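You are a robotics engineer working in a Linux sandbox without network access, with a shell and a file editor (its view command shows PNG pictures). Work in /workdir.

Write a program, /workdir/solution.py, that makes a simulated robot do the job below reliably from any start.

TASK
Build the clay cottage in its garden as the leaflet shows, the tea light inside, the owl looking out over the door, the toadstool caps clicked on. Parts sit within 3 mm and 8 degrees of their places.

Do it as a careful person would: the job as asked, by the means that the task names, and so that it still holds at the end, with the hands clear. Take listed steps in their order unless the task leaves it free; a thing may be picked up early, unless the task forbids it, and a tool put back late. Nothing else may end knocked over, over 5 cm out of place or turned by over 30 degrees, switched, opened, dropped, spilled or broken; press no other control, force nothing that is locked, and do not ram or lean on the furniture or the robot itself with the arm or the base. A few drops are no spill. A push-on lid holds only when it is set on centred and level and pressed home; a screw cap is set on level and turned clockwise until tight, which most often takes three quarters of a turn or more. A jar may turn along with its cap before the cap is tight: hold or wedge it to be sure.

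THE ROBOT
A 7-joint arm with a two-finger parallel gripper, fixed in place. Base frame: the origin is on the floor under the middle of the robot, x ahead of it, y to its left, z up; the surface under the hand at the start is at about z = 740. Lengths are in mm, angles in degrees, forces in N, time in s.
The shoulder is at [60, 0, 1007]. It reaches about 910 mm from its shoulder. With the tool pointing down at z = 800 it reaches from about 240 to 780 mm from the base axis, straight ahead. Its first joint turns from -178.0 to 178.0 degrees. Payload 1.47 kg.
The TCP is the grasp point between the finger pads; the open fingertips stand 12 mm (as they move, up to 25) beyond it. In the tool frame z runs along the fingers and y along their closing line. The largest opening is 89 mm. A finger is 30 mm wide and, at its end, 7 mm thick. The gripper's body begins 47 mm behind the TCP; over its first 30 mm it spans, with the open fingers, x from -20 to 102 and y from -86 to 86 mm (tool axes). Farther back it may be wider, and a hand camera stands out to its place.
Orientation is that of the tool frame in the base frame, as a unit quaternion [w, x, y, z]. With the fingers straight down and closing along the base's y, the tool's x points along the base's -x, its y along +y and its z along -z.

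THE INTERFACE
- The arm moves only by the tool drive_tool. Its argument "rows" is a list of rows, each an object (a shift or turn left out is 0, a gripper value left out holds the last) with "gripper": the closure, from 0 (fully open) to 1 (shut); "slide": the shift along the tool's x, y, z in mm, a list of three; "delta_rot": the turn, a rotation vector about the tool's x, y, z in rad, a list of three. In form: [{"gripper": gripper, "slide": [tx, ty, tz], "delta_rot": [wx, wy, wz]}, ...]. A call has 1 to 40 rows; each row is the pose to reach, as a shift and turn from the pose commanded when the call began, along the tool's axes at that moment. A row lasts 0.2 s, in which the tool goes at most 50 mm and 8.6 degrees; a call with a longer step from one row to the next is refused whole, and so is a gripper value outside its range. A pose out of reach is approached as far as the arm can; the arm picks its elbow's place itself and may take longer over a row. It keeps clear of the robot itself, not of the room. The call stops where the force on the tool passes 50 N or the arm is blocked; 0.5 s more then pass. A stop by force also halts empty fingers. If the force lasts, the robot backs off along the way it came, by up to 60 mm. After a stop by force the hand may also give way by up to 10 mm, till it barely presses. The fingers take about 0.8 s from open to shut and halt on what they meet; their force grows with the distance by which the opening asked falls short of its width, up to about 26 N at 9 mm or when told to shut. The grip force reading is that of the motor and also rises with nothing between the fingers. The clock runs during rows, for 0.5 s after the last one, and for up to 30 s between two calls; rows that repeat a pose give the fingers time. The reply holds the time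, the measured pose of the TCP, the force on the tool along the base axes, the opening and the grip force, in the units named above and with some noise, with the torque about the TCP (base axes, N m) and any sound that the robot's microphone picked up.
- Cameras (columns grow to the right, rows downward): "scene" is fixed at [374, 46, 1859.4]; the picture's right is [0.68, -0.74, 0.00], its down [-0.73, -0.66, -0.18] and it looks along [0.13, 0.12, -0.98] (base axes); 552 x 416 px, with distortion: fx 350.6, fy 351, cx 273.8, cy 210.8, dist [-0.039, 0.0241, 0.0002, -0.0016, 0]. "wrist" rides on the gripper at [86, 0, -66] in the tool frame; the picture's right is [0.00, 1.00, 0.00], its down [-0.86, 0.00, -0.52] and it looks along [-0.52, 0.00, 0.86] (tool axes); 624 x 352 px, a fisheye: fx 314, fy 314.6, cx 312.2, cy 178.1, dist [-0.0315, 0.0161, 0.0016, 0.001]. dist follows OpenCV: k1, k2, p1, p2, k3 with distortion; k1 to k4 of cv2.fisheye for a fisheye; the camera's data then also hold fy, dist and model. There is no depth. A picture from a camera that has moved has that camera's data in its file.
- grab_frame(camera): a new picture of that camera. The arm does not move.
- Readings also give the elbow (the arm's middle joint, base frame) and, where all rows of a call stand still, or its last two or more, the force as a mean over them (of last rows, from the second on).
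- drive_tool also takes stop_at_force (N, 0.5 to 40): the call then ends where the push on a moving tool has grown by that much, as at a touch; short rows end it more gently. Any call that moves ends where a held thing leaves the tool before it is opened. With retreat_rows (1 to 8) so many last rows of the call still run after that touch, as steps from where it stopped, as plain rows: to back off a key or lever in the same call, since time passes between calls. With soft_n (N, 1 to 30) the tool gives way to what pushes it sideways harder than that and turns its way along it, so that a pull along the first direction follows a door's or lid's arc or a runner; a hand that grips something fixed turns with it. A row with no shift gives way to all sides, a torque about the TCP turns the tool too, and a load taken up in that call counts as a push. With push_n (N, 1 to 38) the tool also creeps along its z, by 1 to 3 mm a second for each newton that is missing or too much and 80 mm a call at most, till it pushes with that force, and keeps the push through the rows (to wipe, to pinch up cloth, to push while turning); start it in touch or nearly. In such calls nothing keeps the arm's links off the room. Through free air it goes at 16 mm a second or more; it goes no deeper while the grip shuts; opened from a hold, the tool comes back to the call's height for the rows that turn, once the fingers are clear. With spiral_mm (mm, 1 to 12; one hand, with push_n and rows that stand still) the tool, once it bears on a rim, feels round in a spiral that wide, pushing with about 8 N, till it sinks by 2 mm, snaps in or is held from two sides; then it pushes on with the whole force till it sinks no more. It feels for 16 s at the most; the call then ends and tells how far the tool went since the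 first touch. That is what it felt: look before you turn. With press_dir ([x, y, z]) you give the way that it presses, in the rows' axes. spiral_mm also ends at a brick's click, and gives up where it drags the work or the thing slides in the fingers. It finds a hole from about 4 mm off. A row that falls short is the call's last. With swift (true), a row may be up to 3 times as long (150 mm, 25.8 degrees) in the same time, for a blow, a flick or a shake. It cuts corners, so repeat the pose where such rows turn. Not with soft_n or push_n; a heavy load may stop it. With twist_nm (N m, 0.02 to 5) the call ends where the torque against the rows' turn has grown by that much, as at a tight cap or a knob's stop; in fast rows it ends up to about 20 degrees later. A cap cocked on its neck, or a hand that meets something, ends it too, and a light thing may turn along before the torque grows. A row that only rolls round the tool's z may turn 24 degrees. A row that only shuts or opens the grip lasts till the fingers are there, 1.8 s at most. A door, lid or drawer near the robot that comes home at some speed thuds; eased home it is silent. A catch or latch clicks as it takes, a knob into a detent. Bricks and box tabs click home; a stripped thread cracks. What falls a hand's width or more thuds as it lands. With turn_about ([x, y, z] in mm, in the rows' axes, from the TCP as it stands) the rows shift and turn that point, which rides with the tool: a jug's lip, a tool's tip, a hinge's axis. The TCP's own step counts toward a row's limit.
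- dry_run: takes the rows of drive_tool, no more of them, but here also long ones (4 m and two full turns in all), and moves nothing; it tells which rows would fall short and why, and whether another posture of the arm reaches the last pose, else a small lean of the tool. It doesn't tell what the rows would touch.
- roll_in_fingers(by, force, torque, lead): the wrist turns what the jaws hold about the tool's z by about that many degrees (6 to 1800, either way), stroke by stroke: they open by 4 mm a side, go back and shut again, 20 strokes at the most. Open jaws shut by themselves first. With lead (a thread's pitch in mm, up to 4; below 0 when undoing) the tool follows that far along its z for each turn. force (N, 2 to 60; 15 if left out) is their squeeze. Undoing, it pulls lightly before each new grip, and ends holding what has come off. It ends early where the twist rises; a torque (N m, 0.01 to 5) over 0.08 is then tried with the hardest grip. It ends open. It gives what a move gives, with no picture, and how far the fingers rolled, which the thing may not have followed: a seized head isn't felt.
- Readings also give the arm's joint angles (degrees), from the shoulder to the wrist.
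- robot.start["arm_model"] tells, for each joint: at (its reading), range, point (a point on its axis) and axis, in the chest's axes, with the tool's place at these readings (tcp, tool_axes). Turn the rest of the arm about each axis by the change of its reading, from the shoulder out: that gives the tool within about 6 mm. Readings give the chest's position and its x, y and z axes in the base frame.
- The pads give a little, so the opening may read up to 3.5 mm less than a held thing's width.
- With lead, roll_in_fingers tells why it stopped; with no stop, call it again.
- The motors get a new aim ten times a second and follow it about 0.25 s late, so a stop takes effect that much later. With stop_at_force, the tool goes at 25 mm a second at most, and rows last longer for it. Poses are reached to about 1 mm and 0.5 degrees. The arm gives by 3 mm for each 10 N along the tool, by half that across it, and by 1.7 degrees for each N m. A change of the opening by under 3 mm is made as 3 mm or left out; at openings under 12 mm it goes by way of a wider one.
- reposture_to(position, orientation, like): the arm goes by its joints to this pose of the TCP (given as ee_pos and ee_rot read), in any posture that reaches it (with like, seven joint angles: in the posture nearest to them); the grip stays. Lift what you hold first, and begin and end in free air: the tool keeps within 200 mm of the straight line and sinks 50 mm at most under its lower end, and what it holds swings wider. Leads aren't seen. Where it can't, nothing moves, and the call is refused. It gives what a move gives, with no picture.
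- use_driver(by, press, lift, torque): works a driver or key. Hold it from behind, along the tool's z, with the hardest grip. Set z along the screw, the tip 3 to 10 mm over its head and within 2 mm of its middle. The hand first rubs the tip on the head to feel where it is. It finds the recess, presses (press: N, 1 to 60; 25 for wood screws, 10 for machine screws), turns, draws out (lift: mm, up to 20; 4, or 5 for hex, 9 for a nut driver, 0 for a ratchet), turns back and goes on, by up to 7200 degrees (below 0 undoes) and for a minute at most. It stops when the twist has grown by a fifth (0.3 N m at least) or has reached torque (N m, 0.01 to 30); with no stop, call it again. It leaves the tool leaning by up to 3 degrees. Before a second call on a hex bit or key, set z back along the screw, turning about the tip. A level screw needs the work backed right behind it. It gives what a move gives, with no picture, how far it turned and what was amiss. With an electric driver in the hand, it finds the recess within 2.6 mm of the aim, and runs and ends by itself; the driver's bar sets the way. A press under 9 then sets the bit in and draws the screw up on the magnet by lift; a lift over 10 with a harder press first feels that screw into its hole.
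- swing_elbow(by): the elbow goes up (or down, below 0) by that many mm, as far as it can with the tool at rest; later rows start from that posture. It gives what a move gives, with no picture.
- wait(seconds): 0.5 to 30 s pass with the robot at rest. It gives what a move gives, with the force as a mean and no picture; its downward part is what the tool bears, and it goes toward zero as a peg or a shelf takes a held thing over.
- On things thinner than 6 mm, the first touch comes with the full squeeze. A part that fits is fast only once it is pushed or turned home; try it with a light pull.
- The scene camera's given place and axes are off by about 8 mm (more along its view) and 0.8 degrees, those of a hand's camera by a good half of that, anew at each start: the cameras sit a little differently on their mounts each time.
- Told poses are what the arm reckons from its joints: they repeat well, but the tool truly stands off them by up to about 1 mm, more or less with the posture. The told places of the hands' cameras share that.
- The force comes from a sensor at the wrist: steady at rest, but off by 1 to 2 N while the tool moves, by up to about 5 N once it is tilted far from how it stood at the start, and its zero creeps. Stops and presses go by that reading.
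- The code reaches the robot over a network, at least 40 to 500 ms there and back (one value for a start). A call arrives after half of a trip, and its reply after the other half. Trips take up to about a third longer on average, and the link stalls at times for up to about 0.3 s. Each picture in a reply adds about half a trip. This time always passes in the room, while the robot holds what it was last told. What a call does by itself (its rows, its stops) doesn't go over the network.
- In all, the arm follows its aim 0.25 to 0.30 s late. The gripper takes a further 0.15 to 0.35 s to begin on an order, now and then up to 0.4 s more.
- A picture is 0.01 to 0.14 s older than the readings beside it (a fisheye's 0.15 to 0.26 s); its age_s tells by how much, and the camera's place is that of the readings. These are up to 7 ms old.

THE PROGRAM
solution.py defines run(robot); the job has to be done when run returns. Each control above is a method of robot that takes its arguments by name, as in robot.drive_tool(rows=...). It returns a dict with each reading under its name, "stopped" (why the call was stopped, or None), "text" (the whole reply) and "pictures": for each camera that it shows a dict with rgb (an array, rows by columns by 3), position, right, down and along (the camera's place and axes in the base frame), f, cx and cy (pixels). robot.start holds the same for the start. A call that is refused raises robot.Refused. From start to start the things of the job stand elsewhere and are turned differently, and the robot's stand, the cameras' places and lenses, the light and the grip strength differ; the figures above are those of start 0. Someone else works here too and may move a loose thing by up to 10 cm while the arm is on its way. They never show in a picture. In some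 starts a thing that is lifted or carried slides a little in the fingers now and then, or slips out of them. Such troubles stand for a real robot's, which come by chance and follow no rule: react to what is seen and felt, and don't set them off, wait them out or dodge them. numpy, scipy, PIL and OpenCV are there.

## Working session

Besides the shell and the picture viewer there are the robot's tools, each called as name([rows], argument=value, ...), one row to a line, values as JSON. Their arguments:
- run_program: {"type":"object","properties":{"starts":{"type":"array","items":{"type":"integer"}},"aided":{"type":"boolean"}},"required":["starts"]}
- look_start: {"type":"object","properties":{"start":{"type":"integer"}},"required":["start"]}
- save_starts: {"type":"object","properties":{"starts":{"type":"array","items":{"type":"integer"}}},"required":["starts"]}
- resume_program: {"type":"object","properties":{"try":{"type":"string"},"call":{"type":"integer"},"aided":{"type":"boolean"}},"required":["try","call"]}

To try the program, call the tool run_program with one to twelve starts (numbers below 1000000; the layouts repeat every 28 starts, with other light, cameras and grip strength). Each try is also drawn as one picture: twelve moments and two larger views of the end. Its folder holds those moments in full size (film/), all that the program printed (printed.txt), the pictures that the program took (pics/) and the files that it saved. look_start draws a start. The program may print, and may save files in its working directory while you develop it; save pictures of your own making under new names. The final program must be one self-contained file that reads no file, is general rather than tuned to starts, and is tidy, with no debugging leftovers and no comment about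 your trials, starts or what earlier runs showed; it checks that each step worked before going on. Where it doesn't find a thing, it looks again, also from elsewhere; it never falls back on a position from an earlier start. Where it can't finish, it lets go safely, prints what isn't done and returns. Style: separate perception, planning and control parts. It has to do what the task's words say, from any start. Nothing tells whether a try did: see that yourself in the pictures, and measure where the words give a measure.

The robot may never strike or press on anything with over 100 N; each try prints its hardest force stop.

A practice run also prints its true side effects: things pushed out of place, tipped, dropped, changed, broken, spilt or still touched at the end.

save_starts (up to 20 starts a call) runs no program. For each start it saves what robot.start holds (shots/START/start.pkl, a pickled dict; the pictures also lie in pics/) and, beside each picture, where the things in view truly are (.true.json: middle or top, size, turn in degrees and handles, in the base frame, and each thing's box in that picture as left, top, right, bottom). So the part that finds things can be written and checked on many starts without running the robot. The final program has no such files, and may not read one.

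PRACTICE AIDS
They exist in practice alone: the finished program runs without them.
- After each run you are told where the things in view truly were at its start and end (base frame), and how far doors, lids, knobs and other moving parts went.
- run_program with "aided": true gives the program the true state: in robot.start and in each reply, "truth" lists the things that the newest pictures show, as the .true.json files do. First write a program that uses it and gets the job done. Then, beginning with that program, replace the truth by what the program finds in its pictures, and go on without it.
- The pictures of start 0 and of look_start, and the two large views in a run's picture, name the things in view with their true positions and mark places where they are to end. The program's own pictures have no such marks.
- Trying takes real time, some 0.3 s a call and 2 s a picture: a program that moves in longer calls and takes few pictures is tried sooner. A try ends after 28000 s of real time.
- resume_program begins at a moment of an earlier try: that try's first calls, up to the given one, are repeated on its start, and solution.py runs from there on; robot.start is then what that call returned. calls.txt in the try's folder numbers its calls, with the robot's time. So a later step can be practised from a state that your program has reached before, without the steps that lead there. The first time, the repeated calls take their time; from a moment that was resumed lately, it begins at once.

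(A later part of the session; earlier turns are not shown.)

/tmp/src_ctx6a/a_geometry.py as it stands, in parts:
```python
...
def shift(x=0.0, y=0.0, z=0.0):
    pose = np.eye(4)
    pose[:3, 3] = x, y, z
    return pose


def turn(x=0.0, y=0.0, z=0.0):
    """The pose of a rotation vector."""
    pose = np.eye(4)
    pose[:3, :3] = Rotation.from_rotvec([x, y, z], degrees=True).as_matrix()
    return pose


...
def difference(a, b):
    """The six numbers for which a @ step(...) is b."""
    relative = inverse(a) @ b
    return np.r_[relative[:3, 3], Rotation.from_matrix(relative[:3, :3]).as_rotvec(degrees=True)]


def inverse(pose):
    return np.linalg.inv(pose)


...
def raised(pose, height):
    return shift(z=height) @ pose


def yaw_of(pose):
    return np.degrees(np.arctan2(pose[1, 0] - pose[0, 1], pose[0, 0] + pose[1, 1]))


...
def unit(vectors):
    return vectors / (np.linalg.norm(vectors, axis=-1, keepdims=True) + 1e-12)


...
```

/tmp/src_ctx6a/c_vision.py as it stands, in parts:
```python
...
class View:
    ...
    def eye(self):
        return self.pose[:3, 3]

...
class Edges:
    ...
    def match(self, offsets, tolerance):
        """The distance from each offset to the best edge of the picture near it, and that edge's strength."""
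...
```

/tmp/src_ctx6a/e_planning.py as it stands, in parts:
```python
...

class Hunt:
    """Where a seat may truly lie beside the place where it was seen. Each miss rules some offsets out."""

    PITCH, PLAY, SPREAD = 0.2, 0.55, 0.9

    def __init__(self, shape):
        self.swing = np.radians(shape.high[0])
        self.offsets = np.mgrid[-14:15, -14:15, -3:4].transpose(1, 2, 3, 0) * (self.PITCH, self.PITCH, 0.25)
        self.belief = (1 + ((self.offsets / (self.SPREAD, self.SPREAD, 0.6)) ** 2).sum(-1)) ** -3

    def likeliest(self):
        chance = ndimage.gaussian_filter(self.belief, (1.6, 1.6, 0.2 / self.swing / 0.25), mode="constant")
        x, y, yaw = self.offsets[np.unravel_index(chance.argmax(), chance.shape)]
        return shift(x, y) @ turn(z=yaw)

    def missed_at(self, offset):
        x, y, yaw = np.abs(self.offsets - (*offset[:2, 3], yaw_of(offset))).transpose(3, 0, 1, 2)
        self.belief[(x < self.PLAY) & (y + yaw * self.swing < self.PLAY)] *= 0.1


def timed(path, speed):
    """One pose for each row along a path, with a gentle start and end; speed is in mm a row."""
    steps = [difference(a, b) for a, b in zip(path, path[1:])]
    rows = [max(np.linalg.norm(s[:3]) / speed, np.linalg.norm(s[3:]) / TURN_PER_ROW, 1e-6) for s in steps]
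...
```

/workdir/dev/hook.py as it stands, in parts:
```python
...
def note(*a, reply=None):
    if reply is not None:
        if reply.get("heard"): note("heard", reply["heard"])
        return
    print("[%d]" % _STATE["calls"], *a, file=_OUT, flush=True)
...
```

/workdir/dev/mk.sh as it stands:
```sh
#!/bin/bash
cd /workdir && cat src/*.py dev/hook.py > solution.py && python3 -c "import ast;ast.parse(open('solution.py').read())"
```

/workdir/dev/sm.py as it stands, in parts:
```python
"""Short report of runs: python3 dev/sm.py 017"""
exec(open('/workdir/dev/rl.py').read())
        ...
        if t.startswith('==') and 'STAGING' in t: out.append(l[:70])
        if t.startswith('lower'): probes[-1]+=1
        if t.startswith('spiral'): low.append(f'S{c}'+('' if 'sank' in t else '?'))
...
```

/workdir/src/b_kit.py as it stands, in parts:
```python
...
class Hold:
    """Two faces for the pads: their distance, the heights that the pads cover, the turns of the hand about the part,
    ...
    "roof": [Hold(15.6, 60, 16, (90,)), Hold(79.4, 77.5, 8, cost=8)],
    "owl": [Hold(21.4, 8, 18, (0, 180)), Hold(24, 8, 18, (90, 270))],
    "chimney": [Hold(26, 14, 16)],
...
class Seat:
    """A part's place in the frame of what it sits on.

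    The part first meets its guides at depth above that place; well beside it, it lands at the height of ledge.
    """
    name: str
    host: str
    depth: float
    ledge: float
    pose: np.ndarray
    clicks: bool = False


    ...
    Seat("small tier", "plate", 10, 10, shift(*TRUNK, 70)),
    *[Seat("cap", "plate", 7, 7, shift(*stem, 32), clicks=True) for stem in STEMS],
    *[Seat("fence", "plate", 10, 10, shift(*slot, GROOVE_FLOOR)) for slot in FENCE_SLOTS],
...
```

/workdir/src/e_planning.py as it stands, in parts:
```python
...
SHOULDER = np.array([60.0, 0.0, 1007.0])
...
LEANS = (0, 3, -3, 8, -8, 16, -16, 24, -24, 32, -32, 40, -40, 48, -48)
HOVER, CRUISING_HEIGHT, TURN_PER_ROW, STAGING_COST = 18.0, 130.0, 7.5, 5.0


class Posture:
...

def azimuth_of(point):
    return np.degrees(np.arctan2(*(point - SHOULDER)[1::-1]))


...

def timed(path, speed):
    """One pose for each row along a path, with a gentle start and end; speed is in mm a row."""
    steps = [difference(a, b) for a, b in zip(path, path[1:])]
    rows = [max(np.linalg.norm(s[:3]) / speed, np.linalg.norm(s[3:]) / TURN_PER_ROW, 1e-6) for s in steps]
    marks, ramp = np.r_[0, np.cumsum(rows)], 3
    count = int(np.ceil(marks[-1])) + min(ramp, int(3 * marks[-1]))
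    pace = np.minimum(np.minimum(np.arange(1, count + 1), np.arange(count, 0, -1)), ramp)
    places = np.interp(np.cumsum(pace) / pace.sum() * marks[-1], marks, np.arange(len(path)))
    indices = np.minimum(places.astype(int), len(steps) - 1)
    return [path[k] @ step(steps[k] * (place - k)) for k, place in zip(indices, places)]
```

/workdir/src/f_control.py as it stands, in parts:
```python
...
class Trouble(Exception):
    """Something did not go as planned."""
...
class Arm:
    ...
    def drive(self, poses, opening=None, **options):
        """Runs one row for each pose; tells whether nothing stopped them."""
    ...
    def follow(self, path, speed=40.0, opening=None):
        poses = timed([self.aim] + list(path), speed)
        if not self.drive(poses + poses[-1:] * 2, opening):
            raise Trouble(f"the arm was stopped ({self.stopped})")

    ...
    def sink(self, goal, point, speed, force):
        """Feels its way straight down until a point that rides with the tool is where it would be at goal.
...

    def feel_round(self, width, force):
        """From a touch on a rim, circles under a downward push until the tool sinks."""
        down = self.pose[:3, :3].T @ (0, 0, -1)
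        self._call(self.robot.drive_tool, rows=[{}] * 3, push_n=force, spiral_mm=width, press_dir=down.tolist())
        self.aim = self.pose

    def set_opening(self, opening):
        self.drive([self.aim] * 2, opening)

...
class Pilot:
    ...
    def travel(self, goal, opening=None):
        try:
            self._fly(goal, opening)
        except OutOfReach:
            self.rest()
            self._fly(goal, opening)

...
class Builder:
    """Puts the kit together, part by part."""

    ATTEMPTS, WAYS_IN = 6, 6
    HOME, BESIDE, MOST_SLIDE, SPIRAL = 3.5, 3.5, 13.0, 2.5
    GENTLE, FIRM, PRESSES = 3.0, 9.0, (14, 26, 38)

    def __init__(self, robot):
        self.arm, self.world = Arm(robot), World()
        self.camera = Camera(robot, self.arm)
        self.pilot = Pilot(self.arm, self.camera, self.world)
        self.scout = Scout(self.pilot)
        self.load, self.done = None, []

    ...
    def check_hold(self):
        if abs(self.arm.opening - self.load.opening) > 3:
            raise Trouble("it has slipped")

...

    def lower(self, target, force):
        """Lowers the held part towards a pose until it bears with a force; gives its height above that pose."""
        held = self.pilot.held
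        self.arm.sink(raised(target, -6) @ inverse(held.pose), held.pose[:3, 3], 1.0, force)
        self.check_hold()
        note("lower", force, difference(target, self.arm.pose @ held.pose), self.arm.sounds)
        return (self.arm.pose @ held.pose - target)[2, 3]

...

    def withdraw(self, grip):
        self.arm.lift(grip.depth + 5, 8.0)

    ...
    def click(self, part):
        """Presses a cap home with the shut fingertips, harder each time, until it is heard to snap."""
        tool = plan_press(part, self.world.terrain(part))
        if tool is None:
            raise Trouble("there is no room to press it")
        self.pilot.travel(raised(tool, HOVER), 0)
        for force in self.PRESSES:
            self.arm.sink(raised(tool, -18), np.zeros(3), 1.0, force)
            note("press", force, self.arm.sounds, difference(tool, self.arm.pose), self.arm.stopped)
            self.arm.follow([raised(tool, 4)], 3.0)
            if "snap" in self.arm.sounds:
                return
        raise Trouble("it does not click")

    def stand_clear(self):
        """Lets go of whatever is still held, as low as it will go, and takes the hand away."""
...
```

```bash
cd /workdir && cat src/d_search.py
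```

```text
# ======================================================================================
# Perception: finding things by their colours and outlines.
# ======================================================================================

TONE_AXES = np.array([[1 / 3, 1, 0], [1 / 3, -1, -1], [1 / 3, 0, 1]], np.float32)
ON_TABLE = (20, 20, 0.3, 0.1, 0.1, 20)


def tone_of(rgb):
    """Brightness and two colour ratios, as logarithms."""
    return np.log(np.asarray(rgb, np.float32) + 8) @ TONE_AXES


def likeness(deviation, darker, brighter, hue):
    light = deviation[..., 0] / np.where(deviation[..., 0] < 0, darker, brighter)
    return np.exp(-0.5 * (light ** 2 + (deviation[..., 1:] ** 2).sum(-1) / hue ** 2))


def table_tone(views, plate):
    """The tone of the table around the plate."""
    around = np.mgrid[-190:191:8, -160:161:8, 0:1].reshape(3, -1).T
    around = apply(plate.pose, around[plate.shape.distance(around) > 15])
    tones = []
    for view in views:
        pixels = view.project(around)
        tones.append(tone_of(sample(view.rgb, pixels[None])[0])[view.shows(pixels)])
    return np.median(np.vstack(tones), 0)


class ColourMap:
    """Which pixels of a view show bare table, and which show a colour of the kit."""

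    def __init__(self, view, table):
        self.view = view
        tones = tone_of(cv2.GaussianBlur(view.rgb, (0, 0), 0.6)) - table
        weight = likeness(tones, 0.25, 0.2, 0.06)[..., None].astype(np.float32)
        spread = cv2.blur(cv2.blur(np.dstack([tones * weight, weight]), (41, 41)), (41, 41))
        self.tones = tones - spread[..., :3] / (spread[..., 3:] + 0.02)
        self.table = likeness(self.tones, 0.4, 0.11, 0.045)
        self.bare = self.table / (self.table + 0.05)
        self.shares = {}

    def share(self, colour):
        """For each pixel, the chance that it shows this colour."""
        if colour not in self.shares:
            tone = tone_of(colour) - tone_of(TABLE_COLOUR)
            alike = likeness(self.tones - tone, 0.5, 0.3, 0.05 + 0.17 * np.hypot(*tone[1:]))
            self.shares[colour] = (alike / (alike + self.table + 0.05)).astype(np.float32)
        return self.shares[colour]

    def spots(self, body, others, most):
        """Poses for a body that bring it onto the patches of its main colour that the other bodies don't explain."""
        view = self.view
        colour, anchor, size = main_colour(body)
        sigma = np.clip(0.25 * size * view.focal[0] / (view.eye[2] - anchor[2]), 1.5, 25)
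        share = cv2.GaussianBlur(self.share(colour), (0, 0), sigma)
        surround = cv2.GaussianBlur(self.bare, (0, 0), 2.5 * sigma + 3)
        rows, columns = np.nonzero((share == ndimage.maximum_filter(share, int(4 * sigma))) & (share > 0.2))
        if not len(rows):
            return []
        pixels = np.c_[columns, rows]
        rays = view.rays(pixels)
        points = view.eye + rays * (anchor[2] - view.eye[2]) / np.minimum(rays[:, 2:], -0.1)
        owner = view.cast(rays, others)[2]
        unexplained = [k < 0 or k < len(others) and main_colour(others[k])[0] != colour for k in owner]
        merit = share[rows, columns] * (0.1 + surround[rows, columns]) * view.shows(pixels) * unexplained
        merit *= np.hypot(*(points - SHOULDER)[:, :2].T) < 1200
        return [shift(*points[k] - anchor) @ body.pose for k in np.argsort(-merit)[:most] if merit[k] > 0.03]

    def match(self, body, others, slide=0):
        """How well a body's colours match, with none of them around it, after the best shift of up to slide pixels."""
        view = self.view
        corners = view.project(apply(body.pose, body.shape.corners))
        low, high = corners.min(0), corners.max(0)
        stride = max(1, int(np.sqrt(np.prod(high - low + 8)) / 32))
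        first, last = (low - 5 * stride).astype(int), (high + 5 * stride).astype(int)
        grid = np.mgrid[first[0]:last[0] + 1:stride, first[1]:last[1] + 1:stride].transpose(1, 2, 0)
        pixels = grid.reshape(-1, 2)
        rays = view.rays(pixels)
        reach, face = body.shape.cast(apply(inverse(body.pose), view.eye), rays @ body.pose[:3, :3])
        depth = view.cast(rays, others)[0]
        covered, shown = np.isfinite(reach), view.shows(pixels, 0)
        gap = ndimage.distance_transform_edt(~covered.reshape(grid.shape[:2])).ravel()
        inside, around = covered & (reach < depth) & shown, (gap > 1.2) & (gap < 4.5) & np.isinf(depth) & shown
        if inside.sum() < max(0.4 * covered.sum(), 8):
            return None, np.zeros(3)
        steps = np.arange(-3, 4) * slide / 3 if slide else [0]
        moves = np.array(list(itertools.product(steps, steps)))

        def total(image, chosen):
            return sample(image, pixels[chosen] + moves[:, None]).sum(1) if chosen.any() else 0

        colours = body.shape.colours[face]
        filled = sum(total(self.share(tuple(colour)), inside & (colours == colour).all(1))
                     for colour in np.unique(colours[inside], axis=0)) / inside.sum()
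        count = around.sum() + 1
        score = (filled * (1 - total(self.share(main_colour(body)[0]), around) / count) ** 2
                 * (0.25 + 0.75 * (total(self.bare, around) + 1) / count))
        here, there = view.rays(view.project(body.middle) + [(0, 0), moves[score.argmax()]])
        return score.max(), (body.middle - view.eye)[2] * (there / there[2] - here / here[2])


def main_colour(body):
    """The colour that most of a body shows from above, the middle of that area, and its width."""
    colour, middle, width = top_view(body.shape, tuple(body.pose[2, :3].round(1)))
    return colour, apply(body.pose, middle), width


@functools.lru_cache
def top_view(shape, up):
    across = np.linalg.svd([up])[2][1:]
    steps = np.linspace(-shape.radius, shape.radius, 60)
    eye = shape.middle + 1e5 * np.array(up)
    rays = unit(shape.middle + np.array(list(itertools.product(steps, steps))) @ across - eye)
    reach, face = shape.cast(eye, rays)
    seen = np.isfinite(reach)
    colours, kind, counts = np.unique(shape.colours[face[seen]], axis=0, return_inverse=True, return_counts=True)
    points = (eye + rays[seen] * reach[seen, None])[kind.ravel() == counts.argmax()]
    return tuple(colours[counts.argmax()]), points.mean(0), np.sqrt(counts.max()) * (steps[1] - steps[0])


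@dataclass
class Sighting:
    body: Body
    score: float


def search(thing, maps, others, rests=(np.eye(4),), most=4):
    """The likeliest places of a body that lies on the table in one of the resting poses, best first."""
    guesses = []
    for colour_map, rest in itertools.product(maps, rests):
        start = thing.at(shift(z=TABLE_Z) @ rest)
        turns = range(0, SYMMETRY[thing.name] if tilt_of(rest) < 1 else 360, 15 if start.shape.radius > 30 else 30)
        for pose in colour_map.spots(start, others, most):
            anchor = main_colour(start.at(pose))[1]
            slide = 3 + 0.12 * start.shape.radius * colour_map.view.focal[0] / np.linalg.norm(anchor - colour_map.view.eye)
            best = Sighting(None, 0.0)
            for angle in turns:
                body = start.at(shift(*anchor) @ turn(z=angle) @ shift(*-anchor) @ pose)
                score, move = colour_map.match(body, others, slide)
                if score and score > best.score:
                    best = Sighting(body.at(shift(*move) @ body.pose), score)
            if best.score > 0.12:
                guesses.append(best)
    sightings = []
    for guess in distinct(guesses)[:most + 2]:
        sightings.append(confirm(guess.body, maps, others))
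    return distinct(sightings)


def distinct(sightings):
    """The sightings, best first, without those that lie on a better one."""
    kept = []
    for sighting in sorted(sightings, key=lambda sighting: -sighting.score):
        if all(np.linalg.norm(sighting.body.middle - other.body.middle) > 0.7 * other.body.shape.radius for other in kept):
            kept.append(sighting)
    return kept


def showing(body, maps, others):
    """The maps whose views have a body in sight, nearest first."""
    seeing = [m for m in maps if m.match(body, others)[0] is not None]
    return sorted(seeing, key=lambda m: np.linalg.norm(m.view.eye - body.middle))


def confirm(body, maps, others):
    """Fits a guess to the nearest views of it, and scores it by edges and by colours."""
    seeing = showing(body, maps, others)[:3]
    if not seeing:
        return Sighting(body, 0.0)
    symmetry = SYMMETRY[body.name]
    about = body.shape.middle * (1, 1, 0)
    turns = range(0, 360, 180 if body.shape.radius > 40 else 30) if symmetry == 360 else [0]
    fits = [fit_body([m.view for m in seeing], body.at(body.pose @ shift(*about) @ turn(z=angle) @ shift(*-about)),
                     others, ON_TABLE, (6, 6, 0, 0, 0, 0 if symmetry == ROUND else 10)) for angle in turns]
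    fit = max(fits, key=lambda fit: fit.score)
    body = body.at(fit.pose)
    colours = np.mean([m.match(body, others, 1)[0] or 0.0 for m in seeing])
    return Sighting(body, np.sqrt(fit.score * colours))


def table_plan(maps, image_of, points):
    """The mean, over the views that show them, of the maps' values at a table of points."""
    total, count = np.zeros(points.shape[:-1], np.float32), np.zeros(points.shape[:-1], np.float32)
    for colour_map in maps:
        pixels = colour_map.view.project(points)
        shown = colour_map.view.shows(pixels)
        total += shown * sample(image_of(colour_map), pixels)
        count += shown
    return total / np.maximum(count, 1)


def search_leaflet(maps, others):
    """The leaflet's foot is a straight border of its own length between paper and bare table."""
    pitch, half = 8, SHAPES["leaflet"].high[0]
    cells = np.mgrid[-500:1300:pitch, -1000:1200:pitch, TABLE_Z:TABLE_Z + 1].transpose(1, 2, 3, 0)[:, :, 0]
    window = np.mgrid[-32:33, -32:33, 0:1].transpose(1, 2, 3, 0)[:, :, 0] * pitch
    paper, bare = table_plan(maps, lambda m: m.share(PAPER), cells), table_plan(maps, lambda m: m.bare, cells)
    strips = [(paper, -half, half, 0, 80), (1 - bare, -half, 40 - half, 0, 40), (1 - bare, half - 40, half, 0, 40),
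              (bare, -half, half, -24, 0), (bare, -half - 40, -half, 0, 24), (bare, half, half + 40, 0, 24)]
    guesses = []
    for yaw in range(0, 360, 4):
        x, y, _ = apply(turn(z=-yaw), window).transpose(2, 0, 1)
        score = 1.0
        for image, left, right, front, back in strips:
            kernel = ((x > left) & (x < right) & (y > front) & (y < back)).astype(np.float32)
            score = score * cv2.filter2D(image, -1, kernel / kernel.sum(), borderType=cv2.BORDER_CONSTANT)
        x, y, _ = cells.reshape(-1, 3)[score.argmax()]
        guesses.append(Sighting(Body("leaflet", SHAPES["leaflet"], on_table(x, y, yaw)), score.max()))
    sightings = []
    for guess in distinct(guesses)[:3]:
        fit = fit_body([m.view for m in maps], guess.body, others, ON_TABLE, (24, 10, 0, 0, 0, 4))
        sightings.append(Sighting(guess.body.at(fit.pose), fit.score * min(1.0, 5 * guess.score)))
    return distinct(sightings)
```

```bash
cd /workdir && cat > dev/q15.py <<'E'
import glob,re,collections,numpy as np,sys
acc=collections.defaultdict(list)
for d in sorted(sum([glob.glob(f'/workdir/runs/{a}*') for a in sys.argv[1:]],[])):
    try: L=open(d+'/notes.txt').read().split('\n')
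    except: continue
    cur=None; seq=[]
    def fl():
        if cur and seq: acc[cur].append((seq[-1],d[-3:],len(seq)))
    for l in L:
        m=re.match(r'\[(\d+)\] (.*)',l)
        if not m: continue
        t=m.group(2)
        if t.startswith('=='):
            fl(); cur=re.match(r'== ([a-z ]+)',t).group(1).strip(); seq=[]
            if 'STAGING' in t: cur=None
        if t.startswith('lower'):
            a=re.findall(r'\[([^\]]*)\]',t); v=[x for x in a if len(x.split())==6][0]
            seq.append(float(v.split()[2]))
    fl()
for k,v in acc.items():
    h=np.array([x[0] for x in v]); print(k,len(v),'pct',np.percentile(h,[0,10,50,90]).round(1),'top',sorted(v,reverse=True)[:5])
E
python3 dev/q15.py 019 026; grep -n "press" runs/026_start148/notes.txt | head; grep -h "press" runs/026_start14[0-3]/notes.txt
```

```text
tea light 20 pct [-0.2 -0.1  0.2  0.6] top [(1.19, '147', 1), (1.13, '144', 1), (0.58, '143', 1), (0.58, '138', 1), (0.43, '130', 1)]
door 20 pct [-0.4 -0.3 -0.   0.5] top [(1.25, '135', 1), (0.62, '133', 1), (0.53, '131', 5), (0.37, '140', 1), (0.36, '130', 2)]
doorway gable 20 pct [-0.2 -0.1  0.1  0.4] top [(1.15, '130', 1), (0.5, '137', 24), (0.43, '131', 1), (0.3, '129', 1), (0.29, '140', 1)]
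window gable 21 pct [-0.4 -0.1  0.3  1.2] top [(7.39, '149', 4), (6.19, '141', 11), (1.19, '130', 7), (0.65, '131', 1), (0.62, '133', 1)]
side wall 40 pct [-6.1 -0.   0.4  1. ] top [(8.54, '149', 4), (5.99, '148', 4), (3.2, '135', 4), (0.96, '147', 1), (0.95, '130', 1)]
roof 20 pct [-0.3 -0.1  0.2  1.4] top [(5.98, '143', 4), (5.85, '141', 4), (0.91, '147', 1), (0.58, '140', 1), (0.55, '137', 1)]
owl 20 pct [-0.1 -0.1  0.4  0.7] top [(0.86, '133', 1), (0.74, '147', 2), (0.69, '130', 2), (0.56, '142', 1), (0.51, '136', 1)]
chimney 20 pct [-0.3 -0.3  0.1  0.4] top [(0.57, '136', 1), (0.48, '130', 1), (0.39, '142', 1), (0.36, '149', 1), (0.3, '147', 2)]
chimney pot 20 pct [-0.3  0.   0.4  0.6] top [(0.67, '133', 1), (0.62, '137', 1), (0.6, '136', 1), (0.55, '144', 1), (0.52, '142', 1)]
large tier 20 pct [-0.1  0.   0.3  0.5] top [(1.07, '148', 1), (0.78, '137', 1), (0.51, '136', 1), (0.45, '146', 1), (0.43, '133', 1)]
medium tier 20 pct [-0.1 -0.   0.3  0.5] top [(3.46, '137', 1), (0.79, '149', 1), (0.52, '136', 1), (0.47, '142', 1), (0.37, '148', 1)]
small tier 20 pct [-0.3 -0.1  0.3  0.5] top [(0.71, '130', 1), (0.68, '149', 1), (0.52, '143', 1), (0.51, '146', 1), (0.49, '138', 1)]
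cap 40 pct [-0.   1.3  1.7  2.1] top [(2.55, '144', 1), (2.3, '144', 1), (2.25, '130', 1), (2.06, '138', 1), (2.05, '137', 1)]
fence 38 pct [-0.4 -0.   0.3  0.7] top [(3.17, '129', 1), (2.23, '132', 1), (1.03, '130', 2), (0.78, '133', 1), (0.69, '137', 1)]
164:[382] press 14  [ 1.    0.18 -1.17  0.06  0.17  0.08] stopped in row 33: the force on the tool changed by as much as was asked; the commanded pose now lies on the row's line, as far along as the tool got
166:[384] press 26 snap [2.24 0.02 0.13 0.11 0.58 0.08] stopped in row 25: the force on the tool changed by as much as was asked; the commanded pose now lies on the row's line, as far along as the tool got
175:[411] press 14  [ 0.68  0.18 -0.91  0.04  0.01  0.13] stopped in row 30: the force on the tool changed by as much as was asked; the commanded pose now lies on the row's line, as far along as the tool got
176:[413] press 26  [ 1.31 -0.51 -1.02  0.1   0.42 -0.02] stopped in row 25: the force on the tool changed by as much as was asked; the commanded pose now lies on the row's line, as far along as the tool got
177:[415] press 38  [ 1.7  -0.36 -0.36  0.14  0.83 -0.02] None
185:[445] press 14  [ 1.13 -0.2  -0.86  0.01  0.13 -0.15] stopped in row 33: the force on the tool changed by as much as was asked; the commanded pose now lies on the row's line, as far along as the tool got
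186:[447] press 26  [ 1.11 -0.06 -0.86 -0.11  0.59 -0.05] stopped in row 25: the force on the tool changed by as much as was asked; the commanded pose now lies on the row's line, as far along as the tool got
187:[449] press 38  [ 1.67  0.1  -0.38  0.    0.64 -0.15] None
195:[479] press 14  [ 1.01  0.09 -0.9  -0.09 -0.18 -0.02] stopped in row 32: the force on the tool changed by as much as was asked; the commanded pose now lies on the row's line, as far along as the tool got
196:[481] press 26  [ 1.78  0.14 -0.79 -0.15  0.17 -0.02] stopped in row 25: the force on the tool changed by as much as was asked; the commanded pose now lies on the row's line, as far along as the tool got
[341] press 14  [ 0.61 -0.34 -2.2  -0.21 -0.08  0.21] stopped in row 30: the force on the tool changed by as much as was asked; the commanded pose now lies on the row's line, as far along as the tool got
[343] press 26 snap [ 0.97 -0.29 -0.6  -0.33  0.24  0.1 ] stopped in row 21: the force on the tool changed by as much as was asked; the commanded pose now lies on the row's line, as far along as the tool got
[370] press 14 snap [ 1.03  0.27 -1.09  0.06  0.24  0.02] stopped in row 30: the force on the tool changed by as much as was asked; the commanded pose now lies on the row's line, as far along as the tool got
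[436] press 14 snap [ 0.96  0.32  0.24  0.37  0.21 -0.13] stopped in row 28: the force on the tool passed its limit at 50 N (the readings are from after the stop); the commanded pose is now the measured one
[461] press 14  [ 1.13 -0.07 -1.27 -0.08  0.55 -0.19] stopped in row 28: the force on the tool changed by as much as was asked; the commanded pose now lies on the row's line, as far along as the tool got
[463] press 26 snap [ 0.98 -0.39 -0.27 -0.24  0.27 -0.3 ] stopped in row 19: the force on the tool changed by as much as was asked; the commanded pose now lies on the row's line, as far along as the tool got
[359] press 14  [ 0.9   0.23 -0.99  0.28 -0.16  0.11] stopped in row 29: the force on the tool changed by as much as was asked; the commanded pose now lies on the row's line, as far along as the tool got
[361] press 26 snap [1.36 0.43 0.11 0.21 0.06 0.11] stopped in row 19: the force on the tool changed by as much as was asked; the commanded pose now lies on the row's line, as far along as the tool got
[388] press 14 snap [ 0.56 -0.04  0.21  0.02 -0.12 -0.  ] stopped in row 27: the force on the tool changed by as much as was asked; the commanded pose now lies on the row's line, as far along as the tool got
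[339] press 14  [ 0.98  0.48 -1.26 -0.   -0.03 -0.27] stopped in row 29: the force on the tool changed by as much as was asked; the commanded pose now lies on the row's line, as far along as the tool got
[341] press 26 snap [ 0.76  0.25  0.04  0.04  0.13 -0.27] stopped in row 21: the force on the tool changed by as much as was asked; the commanded pose now lies on the row's line, as far along as the tool got
[368] press 14  [ 0.83 -0.37 -1.37  0.05  0.22 -0.15] stopped in row 29: the force on the tool changed by as much as was asked; the commanded pose now lies on the row's line, as far along as the tool got
[370] press 26 snap [ 0.86  0.17 -0.17  0.05  0.22 -0.15] stopped in row 20: the force on the tool changed by as much as was asked; the commanded pose now lies on the row's line, as far along as the tool got
```

```bash
cd /workdir && cat dev/rl.py; for s in 140 141 142 143 144 145 146 147 148 149; do echo $s; grep -A14 "== cap" runs/026_start$s/notes.txt | grep -E "fit cap|NOT|lower" | cut -c1-90 | tr '\n' '|' | sed 's/  */ /g' | cut -c1-900; echo; done
```

```text
exec(open('/workdir/dev/lib.py').read())
class Run:
    def __init__(s,d):
        s.L=pickle.load(open(f'/workdir/runs/{d}/log.pkl','rb')); s.fits=s.L['fits']; s.views=s.L['views']; s.moves=s.L['moves']
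    def view(s,i,hand=()):
        p=s.views[i]; v=View(p,p['correction'])
        v.hand=[Body('fingers',Shape(*[(b,HOLE) for b in finger_solids(p['opening'])],spacing=50),p['tool'])]+[Body(n,SHAPES[n],P) for n,P in hand]
        v.tool=p['tool']; return v
    def get(s,k):
        f=s.fits[k]; return s.view(f['view'],f['hand']),Body(f['name'],SHAPES[f['name']],f['fit']),[Body(n,SHAPES[n],P) for n,P in f['others']],f
    def at(s,call,name=None):
        return [k for k,f in enumerate(s.fits) if s.views[f['view']]['call']==call and name in(None,f['name'])]
    def show(s,ks,cols=4,scale=2,path='v/m.png',pad=20):
        ims=[]
        for k in ks:
            v,b,o,f=s.get(k); im=overlay(v,[b],o,scale=scale,pad=pad); cv2.putText(im,'%d %.2f'%(s.views[f['view']]['call'],f['score']),(2,14),0,0.5,(0,255,0),1); ims.append(im)
        montage(ims,cols,'/workdir/'+path)
def pose_of(o):
    P=shift(*o['ee_pos']); P[:3,:3]=Rotation.from_quat(np.roll(o['ee_rot'],-1)).as_matrix(); return P
140
[319] fit cap [ 0.68 0.19 0. -0. -0. 0. ] 0.86 76|[322] fit cap [ 0.01 0.17 0.02 -0. -0. -0. ] 0.8 82|[331] lower 3.0 [ 0.02 0.18 1.27 0.14 -0.08 -0.17] |[337] fit cap [-0.25 -0.2 0. 0. -0. 0. ] 0.38 76|[348] fit cap [ 0.42 0.16 0. -0. 0. -0. ] 0.9 70|[351] fit cap [ 0.47 -0.06 0.13 0. -0. -0. ] 0.82 78|[360] lower 3.0 [-0.09 -0.19 1.42 0.18 0.06 0.12] |[366] fit cap [-0.25 0.15 0. -0. -0. -0. ] 0.78 69|

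141
[413] fit cap [ 0.07 0.65 -0.01 -0. -0. -0. ] 0.84 76|[417] fit cap [ 0.28 -0.26 0.03 0. 0. -0. ] 0.83 81|[426] lower 3.0 [-0.19 -0.47 1.48 -0.13 -0.17 0. ] |[432] fit cap [-0.26 -0.35 0. 0. -0. 0. ] 0.42 76|[441] fit cap [ 0.84 0.26 -0.01 0. -0. 0. ] 1.0 58|[444] fit cap [ 0.35 0.08 0.04 0. 0. -0. ] 0.84 76|[453] lower 3.0 [ 0.45 -0.63 1.89 -0.32 -0.08 -0.04] |[458] fit cap [-0.33 0.25 0. -0. -0. 0. ] 0.9 70|

142
[309] fit cap [-0.33 -0.04 0. -0. -0. -0. ] 0.85 78|[312] fit cap [ 0.1 0.48 0.03 -0. -0. -0. ] 0.79 82|[321] lower 3.0 [-0.4 0.04 1.95 -0.15 0.29 0.09] |[327] fit cap [-0.15 -0.04 0. -0. -0. 0. ] 0.33 78|[331] fit cap [-0.11 0.01 0. -0. -0. 0. ] 0.28 53|[335] fit cap [-0.09 0.02 0. -0. -0. -0. ] 0.22 82|[335] NOT SEEN SEATED|[366] fit cap [ 0.67 0.4 -0. 0. -0. 0. ] 0.96 70|[369] fit cap [ 0.53 -0.14 0.1 0. 0. -0. ] 0.83 77|[378] lower 3.0 [ 0.05 0.12 1.95 -0.04 -0.06 0.33] |[384] fit cap [-0.49 0.4 0. -0. -0. -0. ] 0.8 69|

143
[317] fit cap [-0.03 0.55 -0. 0. -0. 0. ] 0.87 76|[320] fit cap [ 0.1 -0.15 0. 0. -0. 0. ] 0.85 82|[329] lower 3.0 [ 0.75 -0.15 -0.02 -0.03 0.26 0.08] |[335] fit cap [-0.47 -0.14 0. 0. -0. 0. ] 0.63 78|[346] fit cap [ 0.92 0.31 -0.01 -0. 0. -0. ] 1.0 64|[350] fit cap [ 0.22 0.02 0. -0. 0. -0. ] 0.87 70|[359] lower 3.0 [ 0.62 0.11 1.6 0.07 -0.14 0.15] |[364] fit cap [ 0.11 0.19 0. -0. 0. 0. ] 1.0 58|

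144
[316] fit cap [ 0.46 0.56 0. 0. -0. -0. ] 0.87 77|[319] fit cap [ 0.21 -0.1 0.04 0. 0. -0. ] 0.85 82|[328] lower 3.0 [ 0.13 -0.12 2.55 0.01 -0. 0.12] |[334] fit cap [-0.17 -0.07 0. 0. -0. -0. ] 0.4 78|[345] fit cap [ 0.9 0.33 -0. 0. -0. -0. ] 0.92 72|[348] fit cap [ 0.23 0.19 0.08 -0. 0. 0. ] 0.87 78|[357] lower 3.0 [-0.49 -0.2 2.3 -0.09 0.23 -0.24] |[363] fit cap [-0.31 -0.08 0. 0. -0. 0. ] 0.81 69|

145
[314] fit cap [ 0.91 0.79 -0. -0. -0. 0. ] 0.86 76|[317] fit cap [ 0.29 -0.38 0.05 0. 0. 0. ] 0.84 82|[326] lower 3.0 [-0.23 0.22 1.25 0.04 -0.14 -0.03] |[332] fit cap [-0.54 -0.14 0. 0. -0. 0. ] 0.65 78|[345] fit cap [ 0.3 0.55 -0. -0. -0. 0. ] 0.91 70|[348] fit cap [-0.12 -0.09 -0.04 0. -0. 0. ] 0.91 78|[357] lower 3.0 [ 0.48 -0.36 1.4 0.2 -0.13 -0.1 ] |[363] fit cap [-0.38 0.17 0. -0. -0. 0. ] 0.67 76|

146
[312] fit cap [ 0.19 0.54 -0.01 -0. 0. 0. ] 0.83 78|[315] fit cap [ 0.22 0.01 -0.03 0. 0. -0. ] 0.82 82|[324] lower 3.0 [ 0.17 -0.42 1.81 0.11 -0.14 0.13] |[330] fit cap [-0.16 -0.15 0. 0. -0. -0. ] 0.34 82|[334] fit cap [-0.05 -0.02 0. 0. -0. -0. ] 0.3 44|[338] fit cap [ 0.04 0.12 0. -0. 0. -0. ] 0.21 82|[338] NOT SEEN SEATED|[369] fit cap [ 1.16 0.15 -0.01 0. -0. -0. ] 0.9 72|[372] fit cap [ 0.31 0.14 0.04 -0. 0. 0. ] 0.79 78|[381] lower 3.0 [0.41 0.25 1.73 0.05 0.08 0.18] |[387] fit cap [-0.27 0.14 0. -0. -0. -0. ] 0.36 77|

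147
[318] fit cap [ 1.39 0.3 -0. 0. -0. 0. ] 0.91 76|[321] fit cap [ 0.16 -0.11 0.06 0. -0. 0. ] 0.8 82|[330] lower 3.0 [ 0.11 -0.29 1.59 -0.09 0.07 0.22] |[336] fit cap [-0.09 -0.12 0. 0. -0. -0. ] 0.29 78|[340] fit cap [-0.14 -0. 0. -0. -0. -0. ] 0.25 67|[345] fit cap [-0.18 -0.09 0. 0. -0. 0. ] 0.28 82|[345] NOT SEEN SEATED|[376] fit cap [ 0.97 0.58 -0.01 -0. -0. -0. ] 0.94 70|[379] fit cap [ 0.15 -0.53 0.04 0. -0. 0. ] 0.92 77|[388] lower 3.0 [-0.18 -0.26 1.82 -0.05 0.03 -0.18] |[394] fit cap [-0.43 0.14 0. -0. -0. 0. ] 0.39 76|

148
[360] fit cap [ 0.68 0.52 -0.01 0. -0. -0. ] 0.89 76|[363] fit cap [ 0.2 -0.23 0.03 0. 0. -0. ] 0.84 82|[372] lower 3.0 [ 1.02 0.16 1.74 -0.2 0.03 -0.13] |[378] fit cap [-0.36 -0.27 0. 0. -0. 0. ] 0.62 76|[389] fit cap [ 0.33 0.49 -0. 0. 0. 0. ] 0.93 70|[392] fit cap [-0.05 0.08 -0.02 -0. -0. -0. ] 0.87 78|[401] lower 3.0 [-0.15 0.1 1.67 -0.11 0.02 -0.18] |[407] fit cap [-0.29 0.05 0. -0. -0. -0. ] 0.65 78|

149
[323] fit cap [ 0.87 0.25 -0. 0. -0. 0. ] 0.87 77|[326] fit cap [ 0.07 -0.05 0.03 -0. -0. 0. ] 0.79 82|[335] lower 3.0 [-0.27 -0.02 2.04 0.22 -0.29 0.07] |[341] fit cap [-0.16 0.15 0. -0. -0. -0. ] 0.26 78|[345] fit cap [-0.16 0. 0. 0. -0. -0. ] 0.19 47|[349] fit cap [ 0.04 0.23 0. -0. 0. 0. ] 0.26 82|[349] NOT SEEN SEATED|[381] fit cap [-0.04 0.55 -0. -0. -0. -0. ] 0.96 69|[384] fit cap [ 0.37 0.07 0.05 -0. 0. 0. ] 0.81 78|[393] lower 3.0 [-0.08 -0.25 1.63 0.1 -0.32 -0.14] |[399] fit cap [-0.41 0.5 0. -0. -0. 0. ] 0.87 70|
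```

```bash
cd /workdir && rm -rf /tmp/src_ctx7a && cp -r src /tmp/src_ctx7a && python3 - <<'E'
import re
def sub(path, old, new, n=1):
    s=open(path).read(); assert s.count(old)==n,(path,old,s.count(old)); open(path,'w').write(s.replace(old,new))
K,P,C='src/b_kit.py','src/e_planning.py','src/f_control.py'
sub(K,'''    The part first meets its guides at depth above that place; well beside it, it lands at the height of ledge.
''','''    The part first meets its guides at depth above that place; well beside it, it lands at the height of ledge.
    One that clicks on stands there until it is pressed.
''')
sub(K,'''Seat("cap", "plate", 7, 7, shift(*stem, 32), clicks=True)''','''Seat("cap", "plate", 5.3, 5.3, shift(*stem, 33.7), clicks=True)''')
sub(K,'''"owl": [Hold(21.4, 8, 18, (0, 180)), Hold(24, 8, 18, (90, 270))],''','''"owl": [Hold(24, 8, 18, (90, 270)), Hold(21.4, 8, 18, (0, 180), 4)],''')
sub(P,'''def timed(path, speed):''','''class Hunt:
    """Where a seat may truly lie beside the place where it was seen. Each miss rules some offsets out."""

    PITCH, PLAY, SPREAD = 0.2, 0.55, 0.9

    def __init__(self, shape):
        self.swing = np.radians(shape.high[0])
        self.offsets = np.mgrid[-14:15, -14:15, -3:4].transpose(1, 2, 3, 0) * (self.PITCH, self.PITCH, 0.25)
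        self.belief = (1 + ((self.offsets / (self.SPREAD, self.SPREAD, 0.6)) ** 2).sum(-1)) ** -3

    def likeliest(self):
        chance = ndimage.gaussian_filter(self.belief, (1.6, 1.6, 0.2 / self.swing / 0.25), mode="constant")
        x, y, yaw = self.offsets[np.unravel_index(chance.argmax(), chance.shape)]
        return shift(x, y) @ turn(z=yaw)

    def missed(self, asked, reached):
        """The arm lands a little off the offset asked for, so that one is only made less likely."""
        for offset, share in ((asked, 0.5), (reached, 0.1)):
            x, y, yaw = np.abs(self.offsets - (*offset[:2, 3], yaw_of(offset))).transpose(3, 0, 1, 2)
            self.belief[(x < self.PLAY) & (y + yaw * self.swing < self.PLAY)] *= share


def timed(path, speed):''')
sub(P,'''def azimuth_of(point):''','''def press_stroke(tool):
    """The rows of a press. They slant towards the shoulder, since the arm gives outwards under an upward push."""
    way = PRESS_SLANT * unit((SHOULDER - tool[:3, 3]) * (1, 1, 0)) - (0, 0, 1)
    return [shift(*way * depth) @ tool for depth in np.linspace(-4, PRESS_DEPTH, 36)]


def azimuth_of(point):''')
sub(P,'''HOVER, CRUISING_HEIGHT, TURN_PER_ROW, STAGING_COST = 18.0, 130.0, 7.5, 5.0
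''','''HOVER, CRUISING_HEIGHT, TURN_PER_ROW, STAGING_COST = 18.0, 130.0, 7.5, 5.0
PRESS_DEPTH, PRESS_SLANT = 40.0, 0.2
''')
s=open(C).read()
a=s.index('    def feel_round('); b=s.index('    def set_opening(')
s=s[:a]+s[b:]
a=s.index('    def lower(self, target'); b=s.index('    def withdraw(')
s=s[:a]+'''    def held_from(self, target):
        """The held part's pose in the frame of a target."""
        return inverse(target) @ self.arm.pose @ self.pilot.held.pose

    def lower(self, target, force):
        """Lowers the held part towards a pose until it bears with a force; gives its height above that pose."""
        held = self.pilot.held
        self.arm.sink(raised(target, -6) @ inverse(held.pose), held.pose[:3, 3], 1.0, force)
        self.check_hold()
        note("lower", force, difference(target, self.arm.pose @ held.pose), self.arm.sounds)
        return self.held_from(target)[2, 3]

    def touch_down(self, target, height):
        """Brings the held part to a height above a pose, and lowers it gently from there."""
        start = raised(target, height) @ inverse(self.pilot.held.pose)
        self.arm.follow([raised(self.arm.aim, max(start[2, 3] - self.arm.aim[2, 3] - 3, 0)), start], 3.0)
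        return self.lower(target, self.GENTLE)

    def insert(self, target, clear, ledge):
        """Feels for the way in: a part that stays on a rim under a push is lifted and tried a little aside.

        A part that has slid in the fingers stops short although it is home. So one that stops a little short is
        also set on the ledge beside the seat, which tells how low it hangs.
        """
        hunt, home, gauged = Hunt(self.pilot.held.shape), self.HOME, False
        for _ in range(self.PROBES):
            offset = hunt.likeliest()
            note("probe", difference(np.eye(4), offset)[[0, 1, 5]])
            if self.touch_down(target @ offset, clear) < home:
                return
            landing, height = self.held_from(target), self.lower(target @ offset, self.FIRM)
            if height < home:
                return
            if height < clear - 10:
                hunt = Hunt(self.pilot.held.shape)
            clear = height + 4
            if height < self.MOST_SLIDE and not gauged:
                clear, gauged = clear + ledge, True
                home += max(self.touch_down(target @ shift(y=self.BESIDE), clear) - ledge, 0)
                note("gauge", round(home - self.HOME, 1), "APPLIED" * bool(home - self.HOME > 2))
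            if height > home:
                hunt.missed(offset, landing)
        raise Trouble("it does not go in")

'''+s[b:]
open(C,'w').write(s)
sub(C,'''    ATTEMPTS, WAYS_IN = 6, 6
    HOME, BESIDE, MOST_SLIDE, SPIRAL = 3.5, 3.5, 13.0, 2.5
    GENTLE, FIRM, PRESSES = 3.0, 9.0, (14, 26, 38)''','''    ATTEMPTS, PROBES = 6, 26
    HOME, BESIDE, MOST_SLIDE = 2.5, 3.5, 13.0
    GENTLE, FIRM, PRESSES = 3.0, 9.0, (14, 26, 40)''')
sub(C,'''            self.arm.sink(raised(tool, -18), np.zeros(3), 1.0, force)
''','''            self.arm.follow(stroke[:1], 3.0)
            self.arm.drive(stroke, stop_at_force=force)
''')
sub(C,'''            self.arm.follow([raised(tool, 4)], 3.0)
            if "snap" in self.arm.sounds:
                return
        raise Trouble("it does not click")''','''            if "snap" in self.arm.sounds:
                break
        self.arm.follow([raised(tool, HOVER)], 6.0)
        if "snap" not in self.arm.sounds:
            raise Trouble("it does not click")''')
sub(C,'''        self.pilot.travel(raised(tool, HOVER), 0)
''','''        self.pilot.travel(raised(tool, HOVER), 0)
        stroke = press_stroke(tool)
''')
E
sed -n '/def insert/,/def withdraw/p;/def click/,/def stand_clear/p' src/f_control.py
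```

```text
    def insert(self, target, clear, ledge):
        """Feels for the way in: a part that stays on a rim under a push is lifted and tried a little aside.

        A part that has slid in the fingers stops short although it is home. So one that stops a little short is
        also set on the ledge beside the seat, which tells how low it hangs.
        """
        hunt, home, gauged = Hunt(self.pilot.held.shape), self.HOME, False
        for _ in range(self.PROBES):
            offset = hunt.likeliest()
            note("probe", difference(np.eye(4), offset)[[0, 1, 5]])
            if self.touch_down(target @ offset, clear) < home:
                return
            landing, height = self.held_from(target), self.lower(target @ offset, self.FIRM)
            if height < home:
                return
            if height < clear - 10:
                hunt = Hunt(self.pilot.held.shape)
            clear = height + 4
            if height < self.MOST_SLIDE and not gauged:
                clear, gauged = clear + ledge, True
                home += max(self.touch_down(target @ shift(y=self.BESIDE), clear) - ledge, 0)
                note("gauge", round(home - self.HOME, 1), "APPLIED" * bool(home - self.HOME > 2))
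            if height > home:
                hunt.missed(offset, landing)
        raise Trouble("it does not go in")

    def withdraw(self, grip):
    def click(self, part):
        """Presses a cap home with the shut fingertips, harder each time, until it is heard to snap."""
        tool = plan_press(part, self.world.terrain(part))
        if tool is None:
            raise Trouble("there is no room to press it")
        self.pilot.travel(raised(tool, HOVER), 0)
        stroke = press_stroke(tool)
        for force in self.PRESSES:
            self.arm.follow(stroke[:1], 3.0)
            self.arm.drive(stroke, stop_at_force=force)
            note("press", force, self.arm.sounds, difference(tool, self.arm.pose), self.arm.stopped)
            if "snap" in self.arm.sounds:
                break
        self.arm.follow([raised(tool, HOVER)], 6.0)
        if "snap" not in self.arm.sounds:
            raise Trouble("it does not click")

    def stand_clear(self):
```

```bash
cd /workdir && python3 - <<'E'
def sub(path, old, new, n=1):
    s=open(path).read(); assert s.count(old)==n,(path,old,s.count(old)); open(path,'w').write(s.replace(old,new))
C='src/f_control.py'
sub(C,'''hunt, home, gauged = Hunt(self.pilot.held.shape), self.HOME, False''','''hunt, rim, home, gauged = Hunt(self.pilot.held.shape), 0.0, self.HOME, False''')
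sub(C,'''            if height < clear - 10:
                hunt = Hunt(self.pilot.held.shape)
            clear = height + 4
''','''            if height < rim - 6:
                hunt = Hunt(self.pilot.held.shape)
            rim, clear = height, height + 4
''')
sub('dev/sm.py',"if t.startswith('lower'): probes[-1]+=1","if t.startswith('probe'): probes[-1]+=1")
E
dev/mk.sh; ls runs/026_start148; cat runs/026_start148/printed.txt | head -20; grep -B3 -A8 "^\[329\]" runs/026_start143/notes.txt | cut -c1-150
```

```text
calls.txt
film
film.png
log.pkl
notes.txt
pics
printed.txt
solution.py
tea light: the tea light is not where it was
cap: it does not click
cap: it does not click
cap: it does not click
cap: it does not click
cap: it does not click
cap: it does not click
Stopped: the cap could not be put in its place. Not done: cap, fence, fence.
[320]   fit cap [ 0.1  -0.15  0.    0.   -0.    0.  ] 0.85 82
[322] gripped 29.6 30 [ 0.26  0.18 -0.27 -0.1   0.13  0.13]
[327]   fit plate [ 0.01 -0.19  0.03 -0.    0.    0.  ] 0.83 304
[329] lower 3.0 [ 0.75 -0.15 -0.02 -0.03  0.26  0.08] 
[335]   fit plate [ 0.19 -0.01  0.   -0.    0.   -0.04] 0.87 336
[335]   fit cap [-0.47 -0.14  0.    0.   -0.    0.  ] 0.63 78
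[339] press 14  [ 0.98  0.48 -1.26 -0.   -0.03 -0.27] stopped in row 29: the force on the tool changed by as much as was asked; the commanded pose now
[341] heard snap
[341] press 26 snap [ 0.76  0.25  0.04  0.04  0.13 -0.27] stopped in row 21: the force on the tool changed by as much as was asked; the commanded pose
[342] == cap 6.3 w 30 lean 24 tip 0  [6.3]
[346]   fit cap [ 0.92  0.31 -0.01 -0.    0.   -0.  ] 1.0 64
[350]   fit cap [ 0.22  0.02  0.   -0.    0.   -0.  ] 0.87 70
```

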